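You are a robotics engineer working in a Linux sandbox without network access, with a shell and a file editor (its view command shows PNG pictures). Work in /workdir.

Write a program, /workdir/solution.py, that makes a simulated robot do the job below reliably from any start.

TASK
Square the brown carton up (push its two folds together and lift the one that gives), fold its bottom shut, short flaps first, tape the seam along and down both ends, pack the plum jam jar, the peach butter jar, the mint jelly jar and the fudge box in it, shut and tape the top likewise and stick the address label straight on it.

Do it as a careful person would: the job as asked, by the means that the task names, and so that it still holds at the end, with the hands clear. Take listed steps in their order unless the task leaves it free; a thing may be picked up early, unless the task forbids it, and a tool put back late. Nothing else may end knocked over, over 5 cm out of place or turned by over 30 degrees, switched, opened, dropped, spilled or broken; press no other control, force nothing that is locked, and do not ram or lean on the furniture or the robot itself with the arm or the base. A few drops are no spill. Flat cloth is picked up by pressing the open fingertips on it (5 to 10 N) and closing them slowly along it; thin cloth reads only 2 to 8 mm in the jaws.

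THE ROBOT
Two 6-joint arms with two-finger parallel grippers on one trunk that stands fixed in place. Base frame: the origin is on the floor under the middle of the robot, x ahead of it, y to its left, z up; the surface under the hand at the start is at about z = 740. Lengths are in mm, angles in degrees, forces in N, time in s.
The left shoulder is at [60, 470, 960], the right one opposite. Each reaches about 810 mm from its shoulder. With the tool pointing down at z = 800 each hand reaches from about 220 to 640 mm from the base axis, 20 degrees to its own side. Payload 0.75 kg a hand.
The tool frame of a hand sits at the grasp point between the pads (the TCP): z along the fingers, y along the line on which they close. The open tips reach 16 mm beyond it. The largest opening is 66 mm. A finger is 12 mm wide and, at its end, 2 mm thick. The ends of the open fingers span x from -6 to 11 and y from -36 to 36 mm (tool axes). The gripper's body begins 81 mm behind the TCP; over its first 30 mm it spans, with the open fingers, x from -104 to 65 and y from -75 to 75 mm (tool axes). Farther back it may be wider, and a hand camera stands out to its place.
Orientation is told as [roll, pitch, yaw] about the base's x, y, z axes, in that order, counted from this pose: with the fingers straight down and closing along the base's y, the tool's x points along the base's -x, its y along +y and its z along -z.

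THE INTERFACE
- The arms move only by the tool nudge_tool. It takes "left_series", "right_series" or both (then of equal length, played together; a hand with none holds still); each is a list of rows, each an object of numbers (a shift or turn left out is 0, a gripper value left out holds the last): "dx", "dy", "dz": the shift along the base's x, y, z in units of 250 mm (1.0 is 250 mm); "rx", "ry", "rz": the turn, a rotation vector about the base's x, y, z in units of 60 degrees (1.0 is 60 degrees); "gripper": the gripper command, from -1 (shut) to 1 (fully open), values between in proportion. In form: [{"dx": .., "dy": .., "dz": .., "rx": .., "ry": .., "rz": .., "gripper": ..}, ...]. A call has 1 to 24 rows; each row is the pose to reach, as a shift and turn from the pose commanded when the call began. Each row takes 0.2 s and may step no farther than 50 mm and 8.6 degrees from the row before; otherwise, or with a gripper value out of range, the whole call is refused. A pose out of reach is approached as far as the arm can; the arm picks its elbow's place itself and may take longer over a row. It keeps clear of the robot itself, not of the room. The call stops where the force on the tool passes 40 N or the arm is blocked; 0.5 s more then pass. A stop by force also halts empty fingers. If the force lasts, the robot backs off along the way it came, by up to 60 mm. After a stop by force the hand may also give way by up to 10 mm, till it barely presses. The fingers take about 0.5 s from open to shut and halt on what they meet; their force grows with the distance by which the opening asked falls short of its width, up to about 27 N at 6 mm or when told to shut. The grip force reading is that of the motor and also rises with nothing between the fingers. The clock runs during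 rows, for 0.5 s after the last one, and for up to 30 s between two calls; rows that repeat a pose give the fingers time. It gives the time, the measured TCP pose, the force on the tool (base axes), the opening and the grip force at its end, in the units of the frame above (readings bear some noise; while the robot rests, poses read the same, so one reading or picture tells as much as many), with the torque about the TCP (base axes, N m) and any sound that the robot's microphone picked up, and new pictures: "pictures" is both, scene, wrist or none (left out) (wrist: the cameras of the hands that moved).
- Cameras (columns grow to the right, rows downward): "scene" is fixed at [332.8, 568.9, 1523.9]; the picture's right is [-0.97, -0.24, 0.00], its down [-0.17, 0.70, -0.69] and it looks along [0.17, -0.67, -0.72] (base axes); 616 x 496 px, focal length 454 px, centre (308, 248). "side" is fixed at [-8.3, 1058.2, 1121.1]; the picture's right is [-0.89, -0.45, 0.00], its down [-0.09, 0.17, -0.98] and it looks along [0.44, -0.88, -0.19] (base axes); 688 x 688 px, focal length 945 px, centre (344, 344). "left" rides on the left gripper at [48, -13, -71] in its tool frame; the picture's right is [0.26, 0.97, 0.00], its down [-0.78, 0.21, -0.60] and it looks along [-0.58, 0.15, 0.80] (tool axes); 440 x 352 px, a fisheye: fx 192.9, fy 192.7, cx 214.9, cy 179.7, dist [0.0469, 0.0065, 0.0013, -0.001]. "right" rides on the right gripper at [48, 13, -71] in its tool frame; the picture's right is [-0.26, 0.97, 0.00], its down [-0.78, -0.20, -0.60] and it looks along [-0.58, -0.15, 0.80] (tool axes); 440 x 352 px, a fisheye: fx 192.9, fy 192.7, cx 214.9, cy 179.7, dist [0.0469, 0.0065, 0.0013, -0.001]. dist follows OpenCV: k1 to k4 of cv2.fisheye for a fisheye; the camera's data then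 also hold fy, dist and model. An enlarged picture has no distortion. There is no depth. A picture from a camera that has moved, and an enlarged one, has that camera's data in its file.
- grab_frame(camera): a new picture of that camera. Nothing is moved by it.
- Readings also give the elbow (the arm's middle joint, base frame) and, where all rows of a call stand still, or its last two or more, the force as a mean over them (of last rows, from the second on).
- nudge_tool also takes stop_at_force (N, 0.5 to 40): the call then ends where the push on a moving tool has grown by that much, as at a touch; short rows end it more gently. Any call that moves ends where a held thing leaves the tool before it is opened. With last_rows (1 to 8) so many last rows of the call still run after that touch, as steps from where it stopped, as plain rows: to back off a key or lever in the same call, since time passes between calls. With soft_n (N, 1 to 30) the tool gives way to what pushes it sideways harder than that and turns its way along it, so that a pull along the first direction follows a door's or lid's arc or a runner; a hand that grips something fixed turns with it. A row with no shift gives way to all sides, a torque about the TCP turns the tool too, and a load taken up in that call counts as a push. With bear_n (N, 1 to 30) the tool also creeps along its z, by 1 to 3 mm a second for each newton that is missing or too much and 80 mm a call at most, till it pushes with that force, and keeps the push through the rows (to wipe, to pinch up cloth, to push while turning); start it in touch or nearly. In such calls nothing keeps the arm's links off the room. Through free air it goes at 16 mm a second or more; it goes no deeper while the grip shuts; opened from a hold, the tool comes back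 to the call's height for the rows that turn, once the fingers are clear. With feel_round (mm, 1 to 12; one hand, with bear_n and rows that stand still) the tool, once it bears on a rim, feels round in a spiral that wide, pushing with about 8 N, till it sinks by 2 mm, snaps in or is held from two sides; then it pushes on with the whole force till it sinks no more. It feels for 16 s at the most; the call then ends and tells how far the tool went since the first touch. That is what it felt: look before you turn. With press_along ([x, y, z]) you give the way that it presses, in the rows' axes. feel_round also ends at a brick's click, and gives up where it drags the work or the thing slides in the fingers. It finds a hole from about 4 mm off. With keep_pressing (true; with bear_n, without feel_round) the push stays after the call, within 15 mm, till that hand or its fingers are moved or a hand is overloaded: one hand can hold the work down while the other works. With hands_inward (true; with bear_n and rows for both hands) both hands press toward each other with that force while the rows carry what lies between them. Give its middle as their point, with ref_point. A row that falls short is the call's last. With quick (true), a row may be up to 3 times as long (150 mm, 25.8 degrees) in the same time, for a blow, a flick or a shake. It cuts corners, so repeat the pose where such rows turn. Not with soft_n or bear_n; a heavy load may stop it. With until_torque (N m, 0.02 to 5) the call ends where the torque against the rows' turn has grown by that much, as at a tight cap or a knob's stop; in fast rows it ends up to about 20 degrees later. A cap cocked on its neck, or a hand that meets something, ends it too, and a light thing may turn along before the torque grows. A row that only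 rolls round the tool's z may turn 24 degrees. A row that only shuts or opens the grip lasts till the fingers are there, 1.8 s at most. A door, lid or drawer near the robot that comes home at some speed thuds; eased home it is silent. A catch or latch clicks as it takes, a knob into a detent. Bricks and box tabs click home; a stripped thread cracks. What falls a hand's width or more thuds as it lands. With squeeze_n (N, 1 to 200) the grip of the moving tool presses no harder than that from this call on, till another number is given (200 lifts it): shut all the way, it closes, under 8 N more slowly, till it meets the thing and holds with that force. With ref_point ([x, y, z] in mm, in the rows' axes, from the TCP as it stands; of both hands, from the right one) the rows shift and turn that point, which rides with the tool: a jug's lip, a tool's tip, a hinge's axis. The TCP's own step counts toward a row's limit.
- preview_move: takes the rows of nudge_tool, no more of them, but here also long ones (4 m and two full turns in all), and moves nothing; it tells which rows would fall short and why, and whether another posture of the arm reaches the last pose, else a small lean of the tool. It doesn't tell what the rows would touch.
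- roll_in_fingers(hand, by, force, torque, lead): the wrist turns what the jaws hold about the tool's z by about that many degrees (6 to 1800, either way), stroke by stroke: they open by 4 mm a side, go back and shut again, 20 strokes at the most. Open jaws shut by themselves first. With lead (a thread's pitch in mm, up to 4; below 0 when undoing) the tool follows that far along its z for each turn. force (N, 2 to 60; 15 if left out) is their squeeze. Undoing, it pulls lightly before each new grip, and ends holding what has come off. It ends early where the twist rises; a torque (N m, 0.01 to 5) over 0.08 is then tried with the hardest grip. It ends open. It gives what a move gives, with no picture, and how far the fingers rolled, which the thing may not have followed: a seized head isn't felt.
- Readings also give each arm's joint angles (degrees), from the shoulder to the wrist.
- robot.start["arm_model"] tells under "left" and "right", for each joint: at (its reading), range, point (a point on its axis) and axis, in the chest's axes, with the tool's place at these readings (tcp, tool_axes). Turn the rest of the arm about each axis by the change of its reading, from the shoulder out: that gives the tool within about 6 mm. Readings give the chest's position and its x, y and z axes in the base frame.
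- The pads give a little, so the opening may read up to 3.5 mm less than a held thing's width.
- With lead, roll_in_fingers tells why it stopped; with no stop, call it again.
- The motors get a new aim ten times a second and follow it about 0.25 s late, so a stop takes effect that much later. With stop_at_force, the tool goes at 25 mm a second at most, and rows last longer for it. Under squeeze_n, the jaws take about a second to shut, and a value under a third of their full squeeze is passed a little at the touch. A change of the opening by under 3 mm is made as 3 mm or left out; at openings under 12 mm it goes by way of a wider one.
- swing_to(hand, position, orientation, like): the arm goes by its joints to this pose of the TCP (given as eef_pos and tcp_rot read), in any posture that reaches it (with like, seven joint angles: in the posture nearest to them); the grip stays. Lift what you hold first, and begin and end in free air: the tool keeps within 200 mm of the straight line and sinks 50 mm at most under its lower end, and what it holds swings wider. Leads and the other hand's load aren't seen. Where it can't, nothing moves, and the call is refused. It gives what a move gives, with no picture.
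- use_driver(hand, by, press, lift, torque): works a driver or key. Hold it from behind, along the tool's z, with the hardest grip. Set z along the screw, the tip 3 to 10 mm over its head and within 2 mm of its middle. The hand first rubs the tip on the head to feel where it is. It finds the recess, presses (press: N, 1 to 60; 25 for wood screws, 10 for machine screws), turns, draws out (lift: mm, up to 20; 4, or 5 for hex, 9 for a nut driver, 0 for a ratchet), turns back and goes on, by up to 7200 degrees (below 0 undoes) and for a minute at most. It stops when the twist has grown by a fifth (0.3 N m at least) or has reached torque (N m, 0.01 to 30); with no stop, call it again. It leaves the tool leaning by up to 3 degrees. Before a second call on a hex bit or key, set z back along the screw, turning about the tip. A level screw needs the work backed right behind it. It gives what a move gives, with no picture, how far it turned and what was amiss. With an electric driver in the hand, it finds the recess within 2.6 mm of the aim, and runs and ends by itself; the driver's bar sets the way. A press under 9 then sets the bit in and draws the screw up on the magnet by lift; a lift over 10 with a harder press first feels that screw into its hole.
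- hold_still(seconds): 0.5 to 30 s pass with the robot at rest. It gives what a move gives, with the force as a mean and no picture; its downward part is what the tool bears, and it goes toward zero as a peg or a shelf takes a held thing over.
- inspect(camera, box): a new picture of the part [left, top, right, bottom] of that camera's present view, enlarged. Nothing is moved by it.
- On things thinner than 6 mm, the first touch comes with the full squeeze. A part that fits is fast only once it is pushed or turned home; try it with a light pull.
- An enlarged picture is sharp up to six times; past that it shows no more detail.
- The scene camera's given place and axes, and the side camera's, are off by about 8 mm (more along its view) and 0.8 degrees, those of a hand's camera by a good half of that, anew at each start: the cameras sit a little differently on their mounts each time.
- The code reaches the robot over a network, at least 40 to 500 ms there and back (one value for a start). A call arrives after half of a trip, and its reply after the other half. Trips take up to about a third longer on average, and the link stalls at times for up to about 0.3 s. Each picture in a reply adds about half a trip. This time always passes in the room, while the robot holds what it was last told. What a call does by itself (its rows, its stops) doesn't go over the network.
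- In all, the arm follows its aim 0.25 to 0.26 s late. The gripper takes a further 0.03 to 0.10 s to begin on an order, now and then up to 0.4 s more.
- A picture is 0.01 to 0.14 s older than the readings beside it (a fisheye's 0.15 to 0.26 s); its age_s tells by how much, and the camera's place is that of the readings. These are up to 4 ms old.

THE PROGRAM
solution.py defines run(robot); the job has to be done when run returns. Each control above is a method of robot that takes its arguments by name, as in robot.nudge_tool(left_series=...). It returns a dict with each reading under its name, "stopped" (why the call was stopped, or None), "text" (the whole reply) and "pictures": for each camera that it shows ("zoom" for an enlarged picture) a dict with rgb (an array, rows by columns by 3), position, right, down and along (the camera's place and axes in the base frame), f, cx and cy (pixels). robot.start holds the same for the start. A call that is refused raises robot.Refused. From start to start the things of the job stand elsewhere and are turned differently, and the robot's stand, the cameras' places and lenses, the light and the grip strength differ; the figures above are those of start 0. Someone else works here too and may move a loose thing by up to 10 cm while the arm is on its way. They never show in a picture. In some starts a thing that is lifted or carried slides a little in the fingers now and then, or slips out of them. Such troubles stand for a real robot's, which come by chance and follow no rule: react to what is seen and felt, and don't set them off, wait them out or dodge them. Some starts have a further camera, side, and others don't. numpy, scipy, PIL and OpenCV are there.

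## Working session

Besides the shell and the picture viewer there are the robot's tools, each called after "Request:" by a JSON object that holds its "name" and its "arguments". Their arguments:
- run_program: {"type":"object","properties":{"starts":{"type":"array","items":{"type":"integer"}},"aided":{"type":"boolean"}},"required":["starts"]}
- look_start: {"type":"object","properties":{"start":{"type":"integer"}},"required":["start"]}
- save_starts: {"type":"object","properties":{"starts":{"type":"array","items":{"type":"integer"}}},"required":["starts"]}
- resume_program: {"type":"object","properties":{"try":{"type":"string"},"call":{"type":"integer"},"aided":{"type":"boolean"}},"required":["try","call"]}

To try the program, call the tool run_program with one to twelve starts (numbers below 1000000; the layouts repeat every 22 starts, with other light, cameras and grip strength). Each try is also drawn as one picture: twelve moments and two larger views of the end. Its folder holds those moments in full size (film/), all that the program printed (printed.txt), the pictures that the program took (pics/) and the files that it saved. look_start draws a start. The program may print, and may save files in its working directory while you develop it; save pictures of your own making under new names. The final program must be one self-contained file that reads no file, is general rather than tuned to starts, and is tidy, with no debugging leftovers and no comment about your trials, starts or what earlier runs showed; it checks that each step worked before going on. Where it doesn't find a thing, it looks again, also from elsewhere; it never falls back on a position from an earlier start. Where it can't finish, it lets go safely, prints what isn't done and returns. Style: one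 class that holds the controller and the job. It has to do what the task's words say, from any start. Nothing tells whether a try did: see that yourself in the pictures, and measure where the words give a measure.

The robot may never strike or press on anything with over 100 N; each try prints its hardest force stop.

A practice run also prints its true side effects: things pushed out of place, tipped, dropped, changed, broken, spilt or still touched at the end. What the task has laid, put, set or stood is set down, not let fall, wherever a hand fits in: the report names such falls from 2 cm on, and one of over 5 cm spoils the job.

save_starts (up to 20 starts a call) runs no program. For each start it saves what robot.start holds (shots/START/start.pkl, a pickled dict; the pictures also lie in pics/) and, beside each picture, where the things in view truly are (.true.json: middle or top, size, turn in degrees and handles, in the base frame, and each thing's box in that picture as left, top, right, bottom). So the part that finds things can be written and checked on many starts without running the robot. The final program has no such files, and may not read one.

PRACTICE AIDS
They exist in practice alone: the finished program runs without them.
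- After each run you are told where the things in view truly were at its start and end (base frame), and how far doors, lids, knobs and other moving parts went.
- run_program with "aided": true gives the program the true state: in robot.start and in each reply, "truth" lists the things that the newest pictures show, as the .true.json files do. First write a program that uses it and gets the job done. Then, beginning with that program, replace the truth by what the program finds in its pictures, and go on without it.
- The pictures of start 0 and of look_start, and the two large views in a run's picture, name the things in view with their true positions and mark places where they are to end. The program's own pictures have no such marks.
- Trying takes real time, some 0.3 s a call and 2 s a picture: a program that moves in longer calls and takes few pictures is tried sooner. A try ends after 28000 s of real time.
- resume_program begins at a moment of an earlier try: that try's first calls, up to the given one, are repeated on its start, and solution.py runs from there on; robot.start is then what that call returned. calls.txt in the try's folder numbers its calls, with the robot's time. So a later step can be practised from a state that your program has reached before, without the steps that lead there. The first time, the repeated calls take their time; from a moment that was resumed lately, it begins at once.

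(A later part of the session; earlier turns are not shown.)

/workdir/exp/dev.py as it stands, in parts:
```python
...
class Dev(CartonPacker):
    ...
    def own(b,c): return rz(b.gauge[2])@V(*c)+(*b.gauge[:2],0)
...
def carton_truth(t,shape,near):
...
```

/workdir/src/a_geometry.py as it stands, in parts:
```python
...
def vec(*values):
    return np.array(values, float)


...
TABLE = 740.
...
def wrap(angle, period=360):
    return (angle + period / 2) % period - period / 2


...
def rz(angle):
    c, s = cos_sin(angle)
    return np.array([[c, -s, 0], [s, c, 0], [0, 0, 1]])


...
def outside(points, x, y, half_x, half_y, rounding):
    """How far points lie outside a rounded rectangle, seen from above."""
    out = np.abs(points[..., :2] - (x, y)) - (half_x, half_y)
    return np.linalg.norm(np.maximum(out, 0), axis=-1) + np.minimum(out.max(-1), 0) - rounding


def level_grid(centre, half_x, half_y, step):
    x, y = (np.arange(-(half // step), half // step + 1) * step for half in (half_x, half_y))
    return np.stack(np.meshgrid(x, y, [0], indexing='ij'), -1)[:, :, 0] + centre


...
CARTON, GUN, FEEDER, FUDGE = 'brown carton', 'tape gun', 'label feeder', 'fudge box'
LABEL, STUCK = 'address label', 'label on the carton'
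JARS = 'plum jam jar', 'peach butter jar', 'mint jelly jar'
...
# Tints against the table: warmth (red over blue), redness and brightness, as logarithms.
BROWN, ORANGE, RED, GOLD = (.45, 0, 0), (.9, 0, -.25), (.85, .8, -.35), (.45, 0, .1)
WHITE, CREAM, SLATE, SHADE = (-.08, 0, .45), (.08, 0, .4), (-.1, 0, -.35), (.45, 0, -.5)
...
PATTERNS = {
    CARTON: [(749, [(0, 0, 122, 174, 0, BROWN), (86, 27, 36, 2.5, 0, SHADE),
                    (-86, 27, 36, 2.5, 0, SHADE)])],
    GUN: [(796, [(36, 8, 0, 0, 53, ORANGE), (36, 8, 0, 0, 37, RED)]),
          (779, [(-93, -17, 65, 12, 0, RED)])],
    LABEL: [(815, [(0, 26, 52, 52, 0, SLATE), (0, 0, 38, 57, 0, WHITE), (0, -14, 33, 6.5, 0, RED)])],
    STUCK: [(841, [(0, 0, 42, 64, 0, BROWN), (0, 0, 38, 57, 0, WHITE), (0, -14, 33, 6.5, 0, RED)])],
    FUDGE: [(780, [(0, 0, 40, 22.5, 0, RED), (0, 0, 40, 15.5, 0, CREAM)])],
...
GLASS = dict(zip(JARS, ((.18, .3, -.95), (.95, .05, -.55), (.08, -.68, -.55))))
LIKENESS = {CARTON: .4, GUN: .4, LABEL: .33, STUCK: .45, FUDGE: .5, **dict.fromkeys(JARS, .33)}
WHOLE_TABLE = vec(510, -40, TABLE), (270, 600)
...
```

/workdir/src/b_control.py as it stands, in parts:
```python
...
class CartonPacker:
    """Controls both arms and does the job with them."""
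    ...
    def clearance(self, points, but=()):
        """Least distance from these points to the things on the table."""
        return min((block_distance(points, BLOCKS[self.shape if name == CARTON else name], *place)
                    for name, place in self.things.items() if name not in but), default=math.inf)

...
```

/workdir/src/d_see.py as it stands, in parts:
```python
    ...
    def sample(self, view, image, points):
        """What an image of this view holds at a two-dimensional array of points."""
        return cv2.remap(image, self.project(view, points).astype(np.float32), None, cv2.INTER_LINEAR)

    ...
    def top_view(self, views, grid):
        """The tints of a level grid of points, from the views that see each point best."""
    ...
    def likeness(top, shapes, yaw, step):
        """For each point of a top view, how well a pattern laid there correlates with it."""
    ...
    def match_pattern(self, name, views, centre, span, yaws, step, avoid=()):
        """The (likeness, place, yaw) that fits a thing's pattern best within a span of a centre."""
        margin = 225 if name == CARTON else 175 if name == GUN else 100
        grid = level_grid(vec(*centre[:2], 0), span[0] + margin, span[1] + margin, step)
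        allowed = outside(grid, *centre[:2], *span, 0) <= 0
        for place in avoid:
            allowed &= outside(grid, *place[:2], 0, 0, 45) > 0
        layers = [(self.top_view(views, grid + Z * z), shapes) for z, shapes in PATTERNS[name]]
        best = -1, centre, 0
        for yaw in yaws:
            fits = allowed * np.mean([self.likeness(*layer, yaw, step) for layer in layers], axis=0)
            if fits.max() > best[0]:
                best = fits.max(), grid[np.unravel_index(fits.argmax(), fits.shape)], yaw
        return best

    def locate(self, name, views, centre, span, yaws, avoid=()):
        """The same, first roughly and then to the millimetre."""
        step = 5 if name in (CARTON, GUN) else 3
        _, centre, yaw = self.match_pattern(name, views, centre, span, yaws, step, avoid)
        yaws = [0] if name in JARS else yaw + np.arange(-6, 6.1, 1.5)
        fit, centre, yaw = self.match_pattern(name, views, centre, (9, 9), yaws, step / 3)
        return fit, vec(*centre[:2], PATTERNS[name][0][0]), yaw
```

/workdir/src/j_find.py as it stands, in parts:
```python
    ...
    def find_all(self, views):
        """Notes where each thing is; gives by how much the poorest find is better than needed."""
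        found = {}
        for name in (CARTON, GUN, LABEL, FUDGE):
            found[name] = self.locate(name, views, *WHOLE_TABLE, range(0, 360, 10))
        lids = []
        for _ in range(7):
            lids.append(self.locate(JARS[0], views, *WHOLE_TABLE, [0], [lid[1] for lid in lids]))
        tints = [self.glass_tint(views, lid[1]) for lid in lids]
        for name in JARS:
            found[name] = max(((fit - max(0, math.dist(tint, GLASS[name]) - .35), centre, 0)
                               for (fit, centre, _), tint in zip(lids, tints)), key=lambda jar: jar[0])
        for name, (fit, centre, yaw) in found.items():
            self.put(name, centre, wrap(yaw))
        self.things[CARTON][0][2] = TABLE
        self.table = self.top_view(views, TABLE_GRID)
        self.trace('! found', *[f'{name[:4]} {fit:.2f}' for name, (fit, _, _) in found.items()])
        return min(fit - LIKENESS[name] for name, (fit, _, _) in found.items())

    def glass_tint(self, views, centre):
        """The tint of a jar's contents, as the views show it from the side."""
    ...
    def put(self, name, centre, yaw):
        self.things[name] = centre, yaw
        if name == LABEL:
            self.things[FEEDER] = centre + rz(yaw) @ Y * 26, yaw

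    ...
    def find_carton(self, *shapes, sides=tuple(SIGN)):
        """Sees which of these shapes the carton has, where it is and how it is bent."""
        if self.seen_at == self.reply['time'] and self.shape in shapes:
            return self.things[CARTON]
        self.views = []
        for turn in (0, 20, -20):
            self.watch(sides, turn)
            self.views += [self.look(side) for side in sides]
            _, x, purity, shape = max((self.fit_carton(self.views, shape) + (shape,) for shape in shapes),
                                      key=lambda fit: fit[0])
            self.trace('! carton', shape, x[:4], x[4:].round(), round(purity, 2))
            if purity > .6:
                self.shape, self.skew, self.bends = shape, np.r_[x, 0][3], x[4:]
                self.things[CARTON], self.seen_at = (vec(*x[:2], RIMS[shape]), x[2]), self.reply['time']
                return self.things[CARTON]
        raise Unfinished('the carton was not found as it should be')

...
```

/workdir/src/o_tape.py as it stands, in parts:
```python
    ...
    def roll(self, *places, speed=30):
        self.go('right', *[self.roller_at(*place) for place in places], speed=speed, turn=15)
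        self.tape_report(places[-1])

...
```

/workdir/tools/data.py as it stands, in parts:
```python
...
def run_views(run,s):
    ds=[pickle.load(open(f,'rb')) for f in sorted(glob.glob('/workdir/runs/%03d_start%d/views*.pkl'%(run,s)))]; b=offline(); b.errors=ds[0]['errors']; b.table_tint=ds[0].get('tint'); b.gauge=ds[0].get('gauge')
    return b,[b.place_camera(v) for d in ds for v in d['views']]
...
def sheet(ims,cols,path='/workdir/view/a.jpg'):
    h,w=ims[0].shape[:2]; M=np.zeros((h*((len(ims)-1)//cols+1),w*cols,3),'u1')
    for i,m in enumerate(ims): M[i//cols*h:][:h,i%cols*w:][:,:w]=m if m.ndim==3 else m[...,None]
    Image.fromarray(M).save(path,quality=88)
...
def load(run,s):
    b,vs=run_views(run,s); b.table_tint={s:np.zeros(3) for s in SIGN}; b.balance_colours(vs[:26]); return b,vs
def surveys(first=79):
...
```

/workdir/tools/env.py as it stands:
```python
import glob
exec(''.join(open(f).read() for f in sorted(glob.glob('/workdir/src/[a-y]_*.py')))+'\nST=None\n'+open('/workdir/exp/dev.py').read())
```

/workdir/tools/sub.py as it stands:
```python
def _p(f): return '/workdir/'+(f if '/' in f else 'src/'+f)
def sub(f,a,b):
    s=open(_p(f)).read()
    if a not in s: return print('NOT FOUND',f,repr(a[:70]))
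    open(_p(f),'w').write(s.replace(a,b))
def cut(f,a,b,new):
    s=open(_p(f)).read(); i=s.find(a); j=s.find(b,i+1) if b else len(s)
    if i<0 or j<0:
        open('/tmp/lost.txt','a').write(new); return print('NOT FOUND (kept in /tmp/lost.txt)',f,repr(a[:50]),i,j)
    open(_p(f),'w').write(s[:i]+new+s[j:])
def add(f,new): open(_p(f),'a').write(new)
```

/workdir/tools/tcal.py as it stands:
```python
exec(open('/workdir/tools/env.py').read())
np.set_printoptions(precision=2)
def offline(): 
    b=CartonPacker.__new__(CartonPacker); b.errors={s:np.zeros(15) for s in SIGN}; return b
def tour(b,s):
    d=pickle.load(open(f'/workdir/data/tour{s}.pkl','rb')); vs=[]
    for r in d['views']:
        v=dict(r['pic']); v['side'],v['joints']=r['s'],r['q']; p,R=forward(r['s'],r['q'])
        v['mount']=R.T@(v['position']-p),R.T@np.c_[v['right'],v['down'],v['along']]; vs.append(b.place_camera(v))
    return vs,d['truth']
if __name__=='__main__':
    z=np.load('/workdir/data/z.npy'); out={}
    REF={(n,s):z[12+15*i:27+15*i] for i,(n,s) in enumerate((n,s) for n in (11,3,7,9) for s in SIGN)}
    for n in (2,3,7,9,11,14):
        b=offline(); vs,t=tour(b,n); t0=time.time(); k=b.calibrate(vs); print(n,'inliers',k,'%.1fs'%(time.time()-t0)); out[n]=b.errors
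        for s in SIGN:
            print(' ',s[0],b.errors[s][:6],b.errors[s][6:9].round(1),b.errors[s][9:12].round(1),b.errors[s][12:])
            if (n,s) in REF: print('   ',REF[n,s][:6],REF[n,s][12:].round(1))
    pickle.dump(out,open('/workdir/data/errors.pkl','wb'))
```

```bash
cd /workdir && cat > /tmp/b.py <<'E'
import pickle,numpy as np,cv2
from PIL import Image
np.set_printoptions(precision=2,suppress=True,linewidth=170)
O=pickle.load(open('data/lids2.pkl','rb'))
for name in ('plum','peac','mint'):
    P=np.array([o[5].mean(0) for o in O if (o[1] or 'x')[:4]==name]); print(name); print(P.mean(0)[::2].T)
for o in O:
    if not o[1] and o[2]>.33 and o[5][:,5:17,2].mean()>0: print(o[0],round(o[2],2),o[3],o[5][:,5:23].mean((0,1)),o[6])
E
python3 /tmp/b.py
```

```text
plum
[[-0.07 -0.06 -0.06 -0.05 -0.05 -0.05 -0.05 -0.02  0.04  0.13  0.21  0.28  0.31  0.29  0.24  0.18  0.14  0.1   0.08  0.06  0.05]
 [ 0.01  0.01  0.01  0.02  0.02  0.01  0.01  0.03  0.05  0.04 -0.   -0.04 -0.06 -0.05 -0.03 -0.01  0.02  0.03  0.04  0.05  0.04]
 [ 0.41  0.39  0.35  0.31  0.32  0.38  0.42  0.39  0.27  0.17  0.13  0.05 -0.05 -0.12 -0.14 -0.15 -0.14 -0.13 -0.13 -0.12 -0.1 ]]
peac
[[-0.07 -0.07 -0.06 -0.05 -0.05 -0.03 -0.01  0.03  0.11  0.19  0.26  0.33  0.35  0.32  0.29  0.26  0.23  0.2   0.18  0.16  0.14]
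 [ 0.02  0.02  0.02  0.02  0.02  0.01  0.   -0.01 -0.02 -0.04 -0.06 -0.08 -0.08 -0.06 -0.04 -0.03 -0.02 -0.01 -0.    0.    0.01]
 [ 0.36  0.35  0.3   0.28  0.29  0.32  0.36  0.38  0.34  0.27  0.18  0.06 -0.05 -0.11 -0.14 -0.14 -0.12 -0.11 -0.1  -0.08 -0.07]]
mint
[[ 0.01  0.01  0.02  0.02  0.02  0.03  0.03  0.05  0.1   0.18  0.28  0.37  0.41  0.33  0.23  0.15  0.11  0.08  0.05  0.04  0.03]
 [ 0.01  0.01  0.01  0.01  0.   -0.01 -0.03 -0.07 -0.12 -0.15 -0.14 -0.14 -0.13 -0.12 -0.11 -0.11 -0.11 -0.1  -0.1  -0.09 -0.09]
 [ 0.44  0.41  0.35  0.33  0.37  0.44  0.49  0.47  0.35  0.25  0.18  0.05 -0.09 -0.17 -0.17 -0.15 -0.14 -0.12 -0.11 -0.1  -0.09]]
(79, 0) 0.44 [ 429. -453.  806.] [0.15 0.08 0.18] [ 0.28  0.16 -0.16]
(79, 0) 0.34 [447. 243. 806.] [-0.13  0.02  0.22] [-0.02  0.02 -1.25]
(79, 0) 0.33 [511. 293. 806.] [-0.2  0.   0.3] [-0.13  0.04 -0.63]
(79, 11) 0.36 [298. 555. 806.] [-0.06 -0.07  0.25] [-0.03 -0.    0.23]
(79, 11) 0.35 [ 287. -290.  806.] [0.03 0.02 0.29] [-0.01  0.01  0.42]
(79, 11) 0.34 [301. 303. 806.] [-0.02  0.    0.38] [-0.    0.    0.29]
(79, 12) 0.34 [ 523. -540.  806.] [0.24 0.11 0.19] [ 0.29  0.1  -0.38]
(79, 3) 0.34 [454. 457. 806.] [-0.11  0.02  0.44] [-0.18  0.03 -0.94]
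(79, 5) 0.36 [ 514. -347.  806.] [0.23 0.11 0.25] [ 0.26  0.11 -0.24]
(79, 5) 0.33 [321. 261. 806.] [-0.02  0.01  0.19] [-0.06  0.    0.33]
(79, 7) 0.38 [ 531. -445.  806.] [0.22 0.1  0.3 ] [ 0.15 -0.01  0.22]
(79, 9) 0.34 [473. 259. 806.] [-0.03  0.05  0.32] [-0.    0.01 -1.25]
(81, 10) 0.42 [ 382. -469.  806.] [0.2  0.11 0.18] [ 0.12 -0.01  0.06]
(81, 10) 0.37 [ 412. -448.  806.] [0.22 0.13 0.19] [ 0.13 -0.01  0.07]
(81, 11) 0.36 [298. 555. 806.] [-0.06 -0.06  0.25] [-0.03 -0.01  0.24]
(81, 11) 0.35 [ 287. -291.  806.] [0.03 0.02 0.28] [-0.01  0.01  0.43]
(81, 13) 0.35 [ 288. -289.  806.] [-0.01  0.    0.52] [0.75 0.69 0.1 ]
(81, 14) 0.42 [303. 548. 806.] [-0.04 -0.04  0.26] [-0.04  0.    0.18]
(81, 14) 0.4 [ 454. -193.  806.] [0.17 0.09 0.22] [ 0.19 -0.   -0.19]
(81, 14) 0.34 [404. 237. 806.] [-0.13  0.02  0.39] [-0.02  0.02 -1.17]
(81, 14) 0.34 [ 286. -295.  806.] [0.02 0.02 0.35] [-0.02  0.01  0.37]
(81, 18) 0.34 [407. 208. 806.] [-0.06  0.05  0.23] [-0.05  0.   -1.11]
(81, 3) 0.34 [454. 456. 806.] [-0.11  0.02  0.44] [-0.18  0.03 -0.93]
(81, 6) 0.39 [ 473. -429.  806.] [0.21 0.1  0.16] [ 0.2   0.03 -0.19]
(81, 6) 0.35 [323. 405. 806.] [-0.08  0.04  0.26] [-0.01  0.02 -0.44]
(84, 50) 0.42 [ 471. -429.  806.] [0.15 0.09 0.12] [ 0.15  0.02 -0.22]
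(84, 52) 0.35 [ 290. -290.  806.] [0.02 0.02 0.41] [-0.01  0.01  0.36]
(84, 52) 0.33 [460. 333. 806.] [-0.16  0.    0.38] [-0.07  0.02 -1.2 ]
(84, 56) 0.34 [411. 326. 806.] [-0.11  0.02  0.27] [ 0.01  0.01 -0.45]
(84, 56) 0.34 [490. 321. 806.] [-0.18 -0.01  0.39] [-0.1   0.02 -1.06]
(84, 62) 0.33 [409. 207. 806.] [-0.09  0.04  0.18] [-0.02  0.01 -1.1 ]
(85, 110) 0.44 [ 428. -453.  806.] [0.19 0.1  0.2 ] [ 0.46  0.27 -0.28]
(85, 110) 0.34 [511. 293. 806.] [-0.19  0.01  0.33] [-0.13  0.03 -1.04]
(85, 110) 0.34 [446. 243. 806.] [-0.12  0.03  0.2 ] [-0.    0.01 -1.11]
(85, 110) 0.33 [273. 357. 806.] [-0.04 -0.    0.45] [-0.06 -0.01  0.28]
(85, 111) 0.36 [ 467. -504.  806.] [0.19 0.09 0.25] [0.17 0.01 0.28]
(85, 111) 0.35 [459. 308. 806.] [-0.18  0.03  0.37] [-0.08  0.03 -1.16]
(85, 111) 0.35 [ 443. -471.  806.] [0.17 0.09 0.25] [ 0.13 -0.02  0.06]
(85, 112) 0.35 [ 692. -345.  806.] [0.24 0.1  0.31] [ 0.1  -0.01 -0.13]
(85, 113) 0.36 [268. 402. 806.] [-0.04 -0.    0.44] [-0.05 -0.    0.12]
(85, 113) 0.35 [ 270. -340.  806.] [-0.01  0.    0.42] [-0.03 -0.    0.3 ]
(85, 113) 0.35 [454. 457. 806.] [-0.18  0.02  0.28] [-0.13  0.03 -1.  ]
(85, 114) 0.41 [ 357. -519.  806.] [0.16 0.1  0.21] [ 0.39  0.24 -0.2 ]
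(85, 114) 0.41 [ 311. -525.  806.] [0.16 0.09 0.14] [ 0.37  0.23 -0.03]
(85, 114) 0.34 [ 268. -433.  806.] [0.01 0.01 0.3 ] [-0.17  0.03 -0.15]
(85, 114) 0.34 [413. 290. 806.] [-0.13  0.02  0.47] [-0.09  0.01 -1.1 ]
(85, 115) 0.36 [ 514. -347.  806.] [0.23 0.11 0.24] [ 0.27  0.1  -0.35]
(85, 115) 0.33 [ 312. -509.  806.] [ 0.02 -0.    0.09] [-0.02  0.01  0.01]
(85, 115) 0.33 [468. 457. 806.] [-0.18  0.03  0.29] [-0.09  0.03 -1.15]
(85, 116) 0.38 [ 474. -428.  806.] [0.22 0.11 0.16] [ 0.18  0.04 -0.11]
(85, 116) 0.34 [324. 405. 806.] [-0.06  0.03  0.25] [-0.01  0.01 -0.39]
(85, 116) 0.33 [ 272. -364.  806.] [-0.02  0.    0.35] [-0.04 -0.01  0.15]
(85, 117) 0.37 [273. 349. 806.] [0.   0.01 0.5 ] [-0.    0.01  0.37]
(85, 117) 0.36 [ 503. -466.  806.] [0.2  0.1  0.22] [ 0.17 -0.02  0.07]
(85, 117) 0.33 [409. 304. 806.] [-0.19  0.01  0.37] [-0.09  0.01 -1.13]
(85, 119) 0.37 [ 391. -328.  806.] [0.36 0.34 0.02] [ 0.84  0.71 -0.72]
(85, 119) 0.35 [ 270. -349.  806.] [0.01 0.02 0.34] [0.   0.01 0.38]
(85, 120) 0.43 [ 380. -471.  806.] [0.18 0.11 0.18] [ 0.13 -0.01 -0.03]
(85, 120) 0.35 [ 269. -360.  806.] [-0.02  0.01  0.36] [-0.04  0.    0.2 ]
(85, 120) 0.34 [338. 432. 806.] [-0.07  0.06  0.25] [-0.03  0.01 -0.63]
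(85, 120) 0.36 [ 411. -449.  806.] [0.2  0.12 0.19] [ 0.14 -0.01 -0.02]
(85, 121) 0.35 [406. 260. 806.] [-0.14  0.04  0.37] [-0.1   0.03 -1.04]
```

```bash
cd /workdir && cat > /tmp/a.py <<'E'
exec(open('tools/env.py').read()); exec(open('tools/data.py').read())
L=pickle.load(open('data/lids.pkl','rb')); out=[]
for key,b,vs,t,al in surveys():
    for k,n,fit,c in L:
        if k==key: out.append((key,'S',n,b.top_view(vs,level_grid(c,60,60,2.)),c))
    for v in al:
        if v['by']=='still_there' and v.get('name') in JARS and v['name'] in v['truth']:
            c=Dev.own(b,v['truth'][v['name']]['centre']); c[2]=806
            if math.dist(c[:2],v['things'][v['name']][0][:2])<20: out.append((key,'C',v['name'],b.top_view([v],level_grid(c,60,60,2.)),c))
    for v in al:
        if v['by']=='still_there' and v.get('name') in JARS and v['name'] in v['truth']:
            c=v['things'][v['name']][0].copy(); c[2]=806
            if math.dist(c[:2],Dev.own(b,v['truth'][v['name']]['centre'])[:2])>35: out.append((key,'C',None,b.top_view([v],level_grid(c,60,60,2.)),c))
pickle.dump(out,open('data/lids3.pkl','wb'))
E
python3 /tmp/a.py; cat > /tmp/b.py <<'E'
exec(open('tools/env.py').read())
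np.set_printoptions(precision=2)
O=pickle.load(open('data/lids3.pkl','rb'))
def sc(top,shapes):
    f=CartonPacker.likeness(top,shapes,0,2.)-2*np.maximum(0,.05-cv2.blur(top[...,2],(15,15)))
    return f[26:35,26:35].max()
for nm,sh in dict(old=PATTERNS[JARS[0]][0][1],
   a=[(0,0,0,0,25,(.3,0,.2)),(0,0,0,0,17,WHITE)],
   b=[(0,0,0,0,25,(.35,0,.3)),(0,0,0,0,17,(-.08,0,.55))],
   c=[(0,0,0,0,30,(.1,0,-.15)),(0,0,0,0,25,(.35,0,.2)),(0,0,0,0,17,WHITE)],
   d=[(0,0,0,0,30,(.1,0,-.15)),(0,0,0,0,24,(.3,0,.2)),(0,0,0,0,17,WHITE)],
   e=[(0,0,0,0,32,(0,0,-.1)),(0,0,0,0,25,(.35,0,.2)),(0,0,0,0,17,WHITE)],
   f=[(0,0,0,0,32,(0,0,-.1)),(0,0,0,0,25,(.25,0,.25)),(0,0,0,0,17,WHITE)],
   ).items():
    o=[]
    for kind in 'SC':
        T=[sc(x[3],sh) for x in O if x[1]==kind and x[2]]; F=[sc(x[3],sh) for x in O if x[1]==kind and not x[2]]
        o+=[kind,len(T),np.percentile(T,(0,3,10,50)),'F',len(F),np.percentile(F,(50,90,100))]
    print(nm,*o)
E
python3 /tmp/b.py
```

```text
old S 93 [0.37 0.49 0.53 0.61] F 155 [0.33 0.37 0.45] C 83 [0.41 0.45 0.47 0.54] F 42 [0.65 0.65 0.65]
a S 93 [0.43 0.58 0.61 0.68] F 155 [0.38 0.42 0.52] C 83 [0.43 0.47 0.5  0.56] F 42 [0.68 0.68 0.68]
b S 93 [0.43 0.58 0.6  0.67] F 155 [0.38 0.42 0.49] C 83 [0.41 0.45 0.48 0.55] F 42 [0.65 0.65 0.66]
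c S 93 [0.4  0.51 0.56 0.67] F 155 [0.37 0.42 0.5 ] C 83 [0.34 0.36 0.43 0.51] F 42 [0.6  0.61 0.61]
d S 93 [0.4  0.53 0.59 0.68] F 155 [0.39 0.44 0.52] C 83 [0.34 0.37 0.44 0.51] F 42 [0.63 0.63 0.63]
e S 93 [0.35 0.46 0.51 0.63] F 155 [0.35 0.42 0.49] C 83 [0.29 0.34 0.39 0.48] F 42 [0.55 0.55 0.55]
f S 93 [0.37 0.49 0.54 0.65] F 155 [0.39 0.45 0.51] C 83 [0.25 0.32 0.38 0.47] F 42 [0.56 0.56 0.56]
```

```bash
cd /workdir && cat > /tmp/b.py <<'E'
exec(open('tools/env.py').read()); exec(open('tools/data.py').read())
np.set_printoptions(precision=2)
O=pickle.load(open('data/lids3.pkl','rb'))
def im(top):
    w,r,l=np.moveaxis(top,2,0); return cv2.resize(np.clip(140*np.exp(np.dstack([l+w/2+r/5,l-r/2.5,l-w/2+r/5])),0,255).astype('u1'),(122,122))
F=[x for x in O if x[1]=='C' and not x[2]][:10]; T=[x for x in O if x[1]=='C' and x[2]]
T.sort(key=lambda x:CartonPacker.likeness(x[3],PATTERNS[JARS[0]][0][1],0,2.)[26:35,26:35].max())
S=[x for x in O if x[1]=='S' and x[2]]; S.sort(key=lambda x:CartonPacker.likeness(x[3],PATTERNS[JARS[0]][0][1],0,2.)[26:35,26:35].max())
print([x[4] for x in F[:4]]); print([x[0] for x in T[:10]])
sheet([im(x[3]) for x in F+T[:10]+T[-10:]+S[:10]],10)
E
python3 /tmp/b.py
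```

```text
[array([742., 215., 806.]), array([743., 216., 806.]), array([742., 217., 806.]), array([742., 217., 806.])]
[(81, 15), (84, 56), (81, 15), (84, 56), (84, 52), (81, 15), (81, 13), (84, 56), (81, 15), (81, 11)]
```

View /workdir/view/a.jpg

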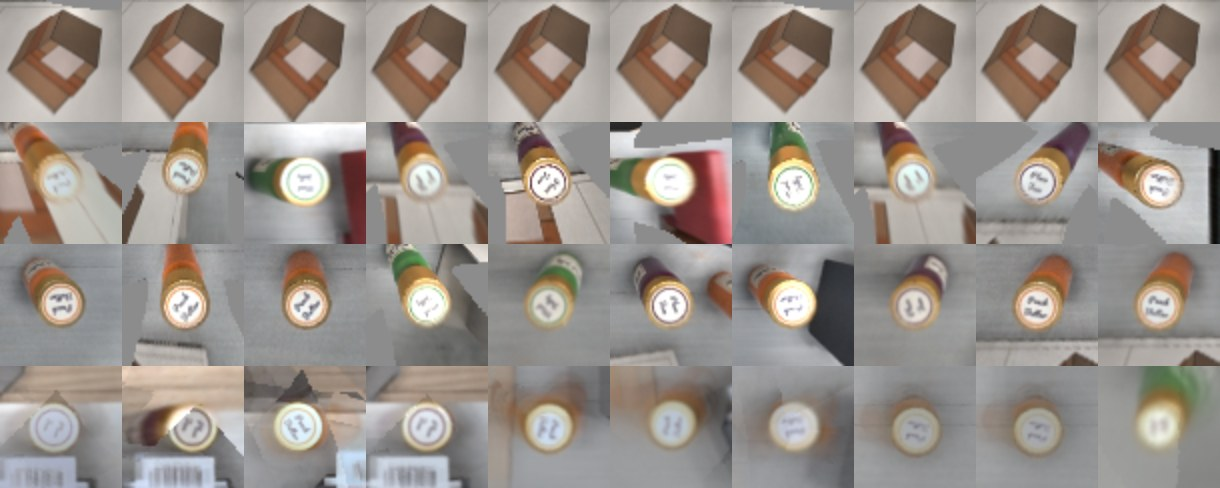

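```bash
cd /workdir && cat > /tmp/b.py <<'E'
exec(open('tools/env.py').read())
np.set_printoptions(precision=2)
O=pickle.load(open('data/lids3.pkl','rb'))
sh=[(0,0,0,0,25,(.35,0,.25)),(0,0,0,0,17,(-.08,0,.5))]
g=np.linalg.norm(level_grid(0,60,60,2.)[...,:2],axis=2)
def sc(top):
    f=CartonPacker.likeness(top,sh,0,2.)[26:35,26:35]; i=np.unravel_index(f.argmax(),f.shape); t=np.roll(top,(4-i[0],4-i[1]),(0,1))
    return f.max(),t[g<24,2].mean(),t[(g<24)&(g>17),2].mean(),cv2.blur(t[...,2],(21,21))[30,30]
for kind in 'SC':
    T=np.array([sc(x[3]) for x in O if x[1]==kind and x[2]]); F=np.array([sc(x[3]) for x in O if x[1]==kind and not x[2]]); F=F[F[:,0]>.47]
    print(kind,'T',*np.percentile(T,(0,3,10,50),axis=0)); print(kind,'F',len(F),*np.percentile(F,(0,50,90,100),axis=0))
E
python3 /tmp/b.py
```

```text
S T [ 0.42  0.08 -0.01  0.07] [0.57 0.14 0.02 0.14] [0.59 0.16 0.05 0.16] [0.66 0.25 0.12 0.24]
S F 21 [ 0.47 -0.36 -0.52 -0.37] [ 0.51 -0.33 -0.46 -0.33] [ 0.54 -0.26 -0.4  -0.26] [0.55 0.23 0.14 0.22]
C T [ 0.42  0.02 -0.08  0.02] [ 0.45  0.13 -0.04  0.12] [0.49 0.17 0.   0.16] [0.55 0.28 0.14 0.28]
C F 42 [ 0.61 -0.16 -0.41 -0.16] [ 0.66 -0.09 -0.35 -0.09] [ 0.66 -0.09 -0.35 -0.09] [ 0.66 -0.09 -0.35 -0.09]
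```

```bash
cd /workdir && cat > /tmp/ed.py <<'E'
exec(open('tools/sub.py').read())
sub('a_geometry.py',"(.85, .8, -.35), (.45, 0, .1)","(.85, .8, -.35), (.35, 0, .25)")
sub('a_geometry.py',"**dict.fromkeys(JARS, .33)","**dict.fromkeys(JARS, .36)")
sub('d_see.py',"""        best = -1, centre, 0
""","""        if name in JARS:  # a lid is bright right out to its rim
            rim = np.abs(outside(level_grid(0, 25, 25, step), 0, 0, 0, 0, 20.5)) < 3.5
            allowed &= cv2.filter2D(layers[0][0][..., 2], -1, rim / rim.sum()) > -.2
        best = -1, centre, 0
""")
cut('j_find.py',"        found = {}\n","        self.things[CARTON][0][2] = TABLE","""        fits = {}
        for name in (CARTON, GUN, LABEL, FUDGE):
            fits[name], centre, yaw = self.locate(name, views, *WHOLE_TABLE, range(0, 360, 10))
            self.put(name, centre, wrap(yaw))
        lids = []
        for _ in range(7):
            lids.append(self.locate(JARS[0], views, *WHOLE_TABLE, [0], [lid[1] for lid in lids]))
        lids = [(fit - (self.clearance(vec(*centre[:2], TABLE)[None], JARS) < 10), centre,
                 self.glass_tint(views, centre)) for fit, centre, _ in lids]
        for name in JARS:
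            fits[name], centre = max(((fit - max(0, math.dist(tint, GLASS[name]) - .35), centre)
                                      for fit, centre, tint in lids), key=lambda jar: jar[0])
            self.put(name, centre, 0)
""")
sub('j_find.py',"for name, (fit, _, _) in found.items()])","for name, fit in fits.items()])")
sub('j_find.py',"for name, (fit, _, _) in found.items())","for name, fit in fits.items())")
E
python3 /tmp/ed.py; cat > /tmp/a.py <<'E'
exec(open('tools/env.py').read()); exec(open('tools/data.py').read())
import sys
for i,(key,b,vs,t,al) in enumerate(surveys()):
    if i%2!=int(sys.argv[1]): continue
    b.things={}; b.shape='flat'; b.trace=lambda *a:None
    for n in (CARTON,GUN,LABEL,FUDGE): 
        if n==CARTON: c,a=carton_truth(t,'flat',0); b.things[n]=Dev.own(b,c),a
        else: x=t[TN.get(n,n)]; b.put(n,Dev.own(b,x['centre']),x['yaw'])
    lids=[]
    for _ in range(7): lids.append(b.locate(JARS[0],vs,*WHOLE_TABLE,[0],[l[1] for l in lids]))
    lids = [(fit - (b.clearance(vec(*centre[:2], TABLE)[None], JARS) < 10), centre, b.glass_tint(vs, centre)) for fit, centre, _ in lids]
    o=[]
    for n in JARS:
        S=[(fit-max(0,math.dist(tint,GLASS[n])-.35),math.dist(c[:2],Dev.own(b,t[n]['centre'])[:2])) for fit,c,tint in lids]
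        tr=max([s for s in S if s[1]<18],default=(-1,99)); o.append('%s %.2f (%.0f) vs %.2f'%(n[:2],*tr,max(s[0] for s in S if s[1]>=18)))
    print(key,' | '.join(o),flush=True)
E
(python3 /tmp/a.py 0 > /tmp/o0 & python3 /tmp/a.py 1 > /tmp/o1; wait); cat /tmp/o0 /tmp/o1
```

```text
(79, 0) pl 0.63 (1) vs -0.05 | pe 0.62 (2) vs 0.15 | mi 0.62 (2) vs 0.05
(79, 12) pl 0.63 (12) vs 0.10 | pe 0.63 (13) vs 0.13 | mi 0.58 (13) vs -0.17
(79, 5) pl 0.62 (7) vs 0.16 | pe 0.63 (6) vs 0.08 | mi 0.61 (5) vs -0.06
(79, 9) pl 0.72 (11) vs 0.16 | pe 0.66 (8) vs 0.09 | mi 0.67 (7) vs 0.03
(81, 11) pl 0.61 (1) vs 0.10 | pe 0.57 (0) vs 0.09 | mi 0.72 (1) vs 0.05
(81, 14) pl 0.60 (1) vs 0.08 | pe 0.61 (1) vs 0.09 | mi 0.61 (2) vs -0.15
(81, 18) pl 0.65 (1) vs 0.14 | pe 0.65 (1) vs 0.15 | mi 0.65 (2) vs -0.00
(81, 6) pl 0.41 (2) vs 0.13 | pe 0.65 (2) vs -0.00 | mi 0.65 (1) vs -0.11
(84, 52) pl 0.66 (0) vs 0.08 | pe 0.62 (1) vs 0.11 | mi 0.68 (1) vs -0.14
(84, 62) pl 0.64 (1) vs 0.10 | pe 0.62 (2) vs 0.17 | mi 0.63 (2) vs 0.02
(85, 111) pl 0.65 (1) vs 0.10 | pe 0.59 (0) vs 0.13 | mi 0.64 (0) vs -0.12
(85, 113) pl 0.62 (1) vs 0.14 | pe 0.57 (2) vs 0.10 | mi 0.72 (1) vs -0.08
(85, 115) pl 0.59 (0) vs 0.18 | pe 0.57 (2) vs 0.04 | mi 0.61 (1) vs -0.07
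(85, 117) pl 0.67 (2) vs -0.04 | pe 0.53 (1) vs -0.00 | mi 0.75 (0) vs -0.17
(85, 119) pl 0.64 (2) vs 0.12 | pe 0.56 (1) vs 0.09 | mi 0.65 (1) vs 0.01
(85, 121) pl 0.62 (2) vs 0.16 | pe 0.65 (1) vs 0.14 | mi 0.74 (1) vs 0.02
(79, 11) pl 0.61 (3) vs 0.10 | pe 0.57 (2) vs 0.10 | mi 0.72 (6) vs 0.06
(79, 3) pl 0.67 (6) vs 0.01 | pe 0.63 (7) vs 0.11 | mi 0.72 (4) vs -0.08
(79, 7) pl 0.69 (5) vs 0.11 | pe 0.76 (3) vs -0.02 | mi 0.78 (6) vs 0.01
(81, 10) pl 0.68 (2) vs 0.20 | pe 0.70 (1) vs 0.06 | mi 0.64 (2) vs -0.06
(81, 13) pl 0.68 (2) vs -0.01 | pe 0.62 (0) vs 0.21 | mi 0.61 (2) vs 0.12
(81, 15) pl 0.63 (1) vs 0.05 | pe 0.65 (1) vs 0.02 | mi 0.71 (1) vs -0.09
(81, 3) pl 0.67 (0) vs 0.01 | pe 0.62 (0) vs 0.13 | mi 0.72 (2) vs -0.09
(84, 50) pl 0.39 (2) vs 0.12 | pe 0.61 (2) vs 0.02 | mi 0.64 (1) vs 0.04
(84, 56) pl 0.64 (2) vs -0.03 | pe 0.61 (1) vs 0.19 | mi 0.59 (1) vs -0.18
(85, 110) pl 0.62 (1) vs -0.07 | pe 0.61 (1) vs 0.15 | mi 0.62 (1) vs -0.03
(85, 112) pl 0.62 (1) vs -0.01 | pe 0.57 (0) vs 0.04 | mi 0.67 (1) vs -0.16
(85, 114) pl 0.67 (1) vs 0.00 | pe 0.58 (4) vs 0.04 | mi 0.56 (7) vs -0.08
(85, 116) pl 0.57 (1) vs 0.03 | pe 0.64 (3) vs 0.12 | mi 0.66 (0) vs 0.11
(85, 118) pl 0.66 (1) vs 0.10 | pe 0.56 (1) vs 0.09 | mi 0.67 (1) vs -0.11
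(85, 120) pl 0.67 (2) vs 0.11 | pe 0.63 (1) vs 0.06 | mi 0.65 (2) vs -0.03
```

```bash
cd /workdir && cat > /tmp/ed.py <<'E'
exec(open('tools/sub.py').read())
sub('j_find.py',"fit - max(0, math.dist(tint, GLASS[name]) - .35), centre)","fit + min(.1, .45 - math.dist(tint, GLASS[name])), centre)")
E
python3 /tmp/ed.py; for s in 52 56 62; do ./lg 84 $s label 200| cut -c1-200; done; grep -h '! carton' runs/084*/log.txt | awk '{print $3,$NF}' | sort | tr '\n' ';'
```

```text
== label 903
! stuck 0.15 [20. -39.3 1. ] 3.552713678800501e-15
! searched address label 0.77 [0. -1. 0.] 0.0
! seen address label 0.51 [-1. 2. 0.] 0.0
err [0.2 -0. ] 0
label -70 15 | l e[0 -1 3] F[-1 0 2] o0 | r e[-2 1 5] F[1 1 0] o66
pressed | l e[0 1 -2] F[0 0 -5] o0 | r e[1 3 10] F[-1 -3 10] o50
! carton upright [406.6 -1.1 -23.1 -1.8] [95. 94. 84. 92.] 0.48
! carton upright [407.7 -1.7 -23.3 -1.2] [95. 94. 83. 92.] 0.49
! carton upright [406.8 -1.1 -23.2 -1.8] [95. 95. 84. 92.] 0.48
err [3.4 1.1] 0.7 true [-2. 90. 90. 90. 90.] plum[-63 41 -60] peac[-59 -37 -60] mint[72 38 -60] fudg[3 22 -77] addr[-2 30 0]
FAILED Unfinished('the carton was not found as it should be') ['achieve:1901', 'stick_label:1852', 'find_carton:2015', 'find_carton:1004']
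== label 983
! stuck 0.14 [-35.2 -42.3 1. ] -1.5000000000000036
! searched address label 0.77 [-1. 1. 0.] 0.0
! seen address label 0.52 [-3. 3. 0.] 0.0
err [-0. 1.4] -0
label -70 15 | l e[1 -1 1] F[0 2 4] o0 | r e[-2 0 5] F[1 2 1] o66
pressed | l e[1 -1 3] F[1 3 -4] o0 | r e[0 3 9] F[-1 -3 10] o50
! carton upright [414. -6.1 -23.2 -0.8] [94. 96. 84. 47.] 0.46
! carton upright [414.2 -7.2 -23.4 -1.1] [96. 95. 85. 92.] 0.45
! carton upright [413.8 -6.7 -23.3 -0.8] [95. 95. 84. 92.] 0.45
err [-2.4 -0.8] 0.9 true [-1. 90. 90. 90. 90.] plum[-64 40 -60] peac[-64 -40 -60] mint[68 41 -60] fudg[1 23 -77] addr[2 29 0]
FAILED Unfinished('the carton was not found as it should be') ['achieve:1901', 'stick_label:1852', 'find_carton:2015', 'find_carton:1004']
== label 910
! stuck 0.17 [-48.3 39.9 1. ] 1.5000000000000036
! searched address label 0.76 [-1. 7. 0.] -4.5
! seen address label 0.5 [0. -1. 0.] 0.0
err [-0.5 0. ] -0
label -70 15 | l e[0 -1 4] F[0 2 2] o0 | r e[-1 0 6] F[2 2 0] o66
pressed | l e[1 0 1] F[1 0 -4] o0 | r e[2 4 10] F[-1 -2 8] o50
! carton upright [412.4 -39.2 -21.7 -0.5] [94. 95. 83. 92.] 0.48
! carton upright [412.3 -39.3 -21.9 -0.6] [94. 94. 81. 92.] 0.48
! carton upright [412.1 -39.1 -21.8 -0.4] [94. 94. 81. 91.] 0.47
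err [-2.5 -2.1] -0.1 true [-0. 90. 90. 90. 90.] plum[-61 43 -60] peac[-52 -41 -60] mint[72 39 -60] fudg[4 24 -77] addr[0 30 0]
FAILED Unfinished('the carton was not found as it should be') ['achieve:1901', 'stick_label:1852', 'find_carton:2015', 'find_carton:1004']
flat 0.88;flat 0.9;flat 0.9;flat 0.9;flat 0.9;flat 0.91;flat 0.91;flat 0.91;flat 0.92;flat 0.92;flat 0.92;flat 0.93;flat 0.93;flat 0.95;inverted 0.81;inverted 0.83;inverted 0.83;inverted 0.84;inverted 0.84;inverted 0.84;inverted 0.84;inverted 0.84;inverted 0.84;inverted 0.85;inverted 0.85;inverted 0.86;inverted 0.86;inverted 0.86;inverted 0.88;inverted 0.88;inverted 0.9;inverted 0.91;inverted 0.91;inverted 0.92;lying 0.81;lying 0.83;lying 0.83;lying 0.84;tube 0.89;tube 0.9;tube 0.91;tube 0.91;tube 0.92;tube 0.92;tube 0.92;tube 0.92;tube 0.93;tube 0.93;upright 0.45;upright 0.45;upright 0.46;upright 0.47;upright 0.48;upright 0.48;upright 0.48;upright 0.48;upright 0.49;upright 0.72;upright 0.74;upright 0.76;upright 0.77;upright 0.77;upright 0.78;upright 0.78;upright 0.8;upright 0.8;upright 0.8;upright 0.82;upright 0.82;upright 0.82;upright 0.83;upright 0.83;upright 0.83;upright 0.83;upright 0.83;upright 0.83;upright 0.83;upright 0.85;upright 0.85;upright 0.85;upright 0.85;upright 0.85;upright 0.85;upright 0.86;upright 0.86;upright 0.87;upright 0.88;upright 0.88;
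```

```bash
cd /workdir && cat > /tmp/ed.py <<'E'
exec(open('tools/sub.py').read())
sub('j_find.py',"if purity > .6:","if purity > (.3 if shape == 'upright' else .6):")
E
python3 /tmp/ed.py; cat > /tmp/a.py <<'E'
exec(open('tools/env.py').read()); exec(open('tools/data.py').read())
ims=[]
for s in (52,56,62):
    b,al=run_views(84,s); vs=[v for v in al if v['step']=='label' and v['by']=='find_carton'][-6:][:2]
    centre,yaw=vs[0]['things'][CARTON]
    fit, seen, turn = b.locate(STUCK, vs, centre, (50, 60), yaw + np.arange(-110, -69, 10))
    print(s,fit,rz(-yaw)@(seen-centre),turn+90-yaw)
    g=level_grid(0,140,140,.7)[::-1,::-1]@rz(yaw).T+centre+Z
    ims+=[b.sample(v,v['rgb'],g) for v in vs]
sheet(ims,3)
E
python3 /tmp/a.py
```

```text
52 0.4793597 [-4.5  28.51  1.  ] 3.552713678800501e-15
56 0.49898615 [ 4.08 31.12  1.  ] -1.5000000000000036
62 0.43174097 [ 2.59 31.2   1.  ] 3.552713678800501e-15
```

View /workdir/view/a.jpg

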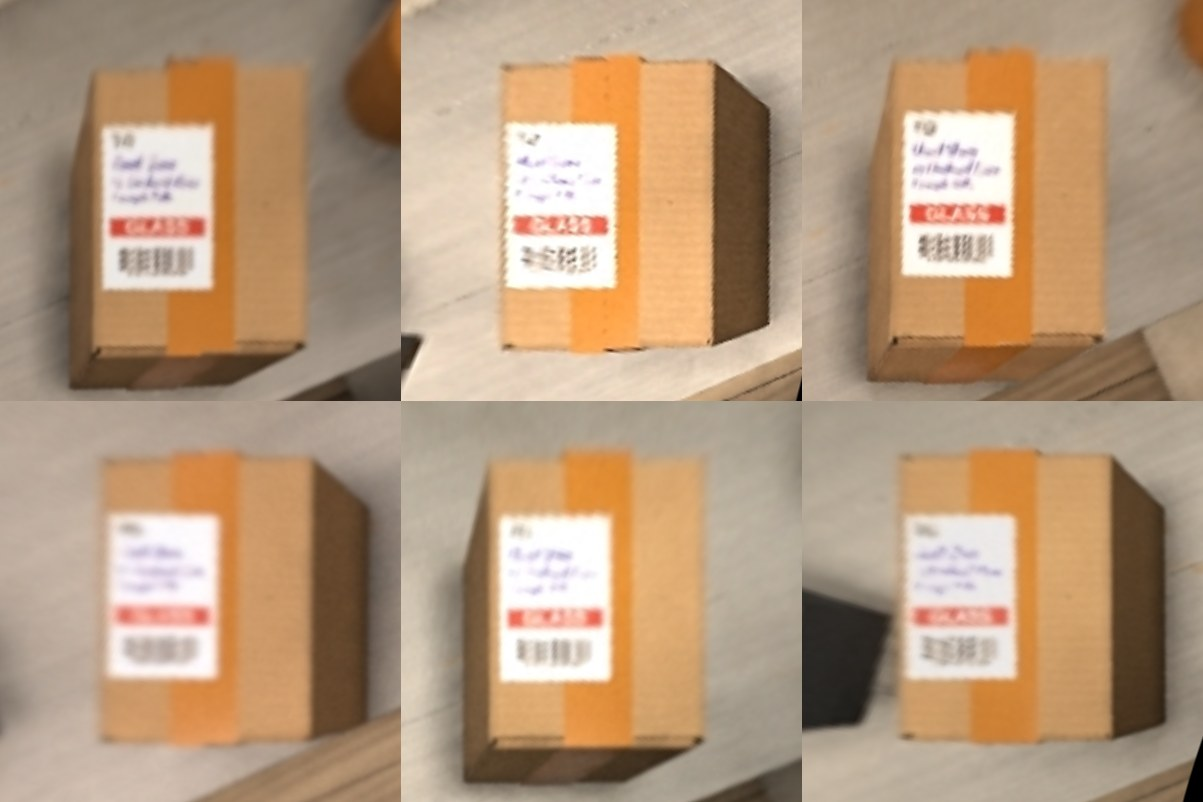

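```bash
cd /workdir && cat > /tmp/ed.py <<'E'
exec(open('tools/sub.py').read())
sub('a_geometry.py',"STUCK: [(841, [(0, 0, 42, 64, 0, BROWN), (0, 0, 38, 57, 0, WHITE), (0, -14, 33, 6.5, 0, RED)])],","STUCK: [(840, [(0, 0, 38, 57, 0, vec(*WHITE) - BROWN), (0, -14, 33, 6.5, 0, vec(*RED) - BROWN)])],")
E
python3 /tmp/ed.py; cat >> /tmp/a.py <<'E'
for s in (52,56,62):
    b,al=run_views(84,s); vs=[v for v in al if v['step']=='top' and v['by']=='find_carton'][-2:]
    centre,yaw=vs[0]['fit'][0]
    print(b.locate(STUCK, vs, centre, (50, 60), yaw + np.arange(-110, -69, 10))[0])
E
python3 /tmp/a.py; ./lg 84 56 lane | sed -n 1,32p; ./lg 84 62 open | sed -n 1,40p
```

```text
52 0.72586566 [-3.97 29.82  0.  ] 3.552713678800501e-15
56 0.7384708 [ 4.47 30.2   0.  ] -1.5000000000000036
62 0.68564147 [ 3.14 32.5   0.  ] 3.552713678800501e-15
0.18500338
0.20388402
0.18720002
== lane 102
! seen plum jam jar 0.53 [-2. -2. 0.] 0.0
err [-3.5 -2.6]
! seen plum jam jar 0.45 [-4. -1. 0.] 0
err [-3.5 -2.6]
picked plum jam jar 30.0 8 | l e[1 -1 9] F[0 0 0] o66 | r e[1 0 -1] F[-1 -1 3] o51
! aside plum jam jar [640. -560. 740.]
! carry_over:1371 ['stopped in row 4 (right hand): the arm was blocked; the commanded pose is now the measured one']
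! MISHAP stopped in row 4 (right hand): the arm was blocked; the commanded pose is now the measured one
! seen plum jam jar 0.51 [-5. -2. 0.] 0
err [-0.5 -1.5]
! seen plum jam jar 0.46 [-6. -2. 0.] 0
err [-0.5 -1.5]
picked plum jam jar 30.0 8 | l e[3 1 0] F[-2 0 0] o66 | r e[0 -1 -1] F[-4 -3 3] o51
! aside plum jam jar [640. -560. 740.]
down | l e[3 1 -1] F[-2 0 0] o66 | r e[-3 0 -3] F[0 -1 2] o51
== open 181
! carton tube [437.4 15.5 21. 89.4] [] 0.92
err [0. -1.] 1.1 true [88.]
! carton flat [461.9 -52.8 20.7] [] 0.9
err [-0.1 -1.6] 0.8 true []
room 6 [450. 0. 740.] 0 | l e[0 0 3] F[0 -2 -2] o66 | r e[0 1 1] F[-2 -2 -2] o66
dragged | l e[-2 -9 11] F[5 -8 3] o0 | r e[10 -2 13] F[-1 -5 9] o0
! carton flat [459.2 -11.1 10.5] [] 0.91
err [0.2 -1.8] 0.7 true []
room 13 [450. 0. 740.] 0 | l e[-1 1 0] F[1 -3 -2] o66 | r e[-1 -1 -1] F[0 0 0] o66
dragged | l e[3 -7 12] F[5 -5 4] o0 | r e[12 -1 13] F[8 0 5] o0
! carton flat [453.7 -3.9 4.9] [] 0.91
err [-0.8 -1.6] 0.1 true []
room 23 [450. 0. 740.] 0 | l e[-2 0 0] F[2 -1 -1] o66 | r e[-1 -1 0] F[1 1 1] o66
floor [-1.8 -1.9] | l e[0 -1 3] F[-6 5 6] o66 | r e[1 1 3] F[-6 -5 8] o66
flat 350 | l e[1 9 0] F[-5 10 4] o66 | r e[3 -11 -3] F[-4 -10 1] o66
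== open 95
! carton tube [368.5 -95.5 29.3 88.2] [] 0.92
err [-1. -0.6] 1.0 true [88.]
! carton flat [404.8 -160.2 29.4] [] 0.93
err [0.3 -2.8] 1.2 true []
room -19 [375. -96. 740.] 0 | l e[-1 1 -1] F[1 -4 2] o66 | r e[0 0 2] F[1 0 -2] o66
dragged | l e[5 -7 14] F[5 -6 5] o0 | r e[13 -2 13] F[7 -4 10] o0
! carton flat [382.5 -99.7 6.1] [] 0.95
err [-0. -1.7] 0.8 true []
room 16 [375. -96. 740.] 0 | l e[-2 0 1] F[3 -4 -1] o66 | r e[-1 -2 -1] F[3 2 1] o66
floor [1.3 -1.5] | l e[-1 0 6] F[-4 8 15] o66 | r e[0 0 4] F[-2 -2 10] o66
flat 351 | l e[3 8 0] F[-4 15 8] o66 | r e[4 -12 -2] F[0 -11 -3] o66
gave 32 | l e[0 1 0] F[-2 4 1] o66 | r e[0 0 -1] F[-1 1 -4] o66
! carton tube [375.6 -46.8 7.1 87.8] [] 0.91
err [-1.1 0.7] 0.8 true [88.]
! carton flat [384.8 -120.6 7. ] [] 0.92
err [-0.1 -1.6] 0.7 true []
room 8 [375. -96. 740.] 0 | l e[0 0 2] F[1 -1 -1] o66 | r e[0 1 2] F[-1 -2 -3] o66
dragged | l e[4 -6 15] F[4 -7 4] o0 | r e[11 1 14] F[6 -3 6] o0
! carton flat [377.4 -98.1 2. ] [] 0.93
err [0.1 -1.7] 0.7 true []
room 19 [375. -96. 740.] 0 | l e[-1 1 -1] F[2 -3 0] o66 | r e[-2 -1 -1] F[3 1 0] o66
floor [1.2 -1.6] | l e[0 1 6] F[-7 10 14] o66 | r e[1 1 3] F[-9 -8 16] o66
flat 351 | l e[4 8 0] F[-3 15 10] o66 | r e[2 -12 -3] F[-1 -14 -3] o66
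gave 34 | l e[0 -1 0] F[-3 3 3] o66 | r e[-1 0 0] F[0 -1 -4] o66
! carton tube [373.9 -44.4 2.9 86.3] [] 0.89
err [-1.8 3. ] 0.6 true [88.]
! carton flat [378.6 -120.6 3.5] [] 0.92
err [-0.1 -1.2] 1.2 true []
room 9 [375. -96. 740.] 0 | l e[0 0 3] F[0 -1 -2] o66 | r e[1 1 2] F[-2 -3 -3] o66
dragged | l e[4 -8 16] F[4 -7 6] o0 | r e[12 -2 12] F[-1 -10 18] o0
! carton flat [371.5 -96.8 1.1] [] 0.88
err [-4.5 -1.4] 0.8 true []
room 19 [375. -96. 740.] 0 | l e[-1 0 0] F[1 -4 0] o66 | r e[-2 -1 -1] F[3 2 -1] o66
floor [1.3 -1.6] | l e[1 -1 6] F[-10 13 16] o66 | r e[0 -1 3] F[-8 -6 15] o66
flat 351 | l e[4 10 -1] F[-4 15 8] o66 | r e[1 -10 -1] F[-1 -12 -2] o66
gave 11 | l e[10 16 -1] F[-2 18 10] o65 | r e[0 -6 1] F[-1 -7 -2] o66
bent | l e[10 12 -10] F[-6 16 0] o66 | r e[5 -16 8] F[4 -13 9] o66
! carton tube [457.2 -122.5 -0.3 17. ] [] 0.93
err [0. -1.5] 0.5 true [17.]
```

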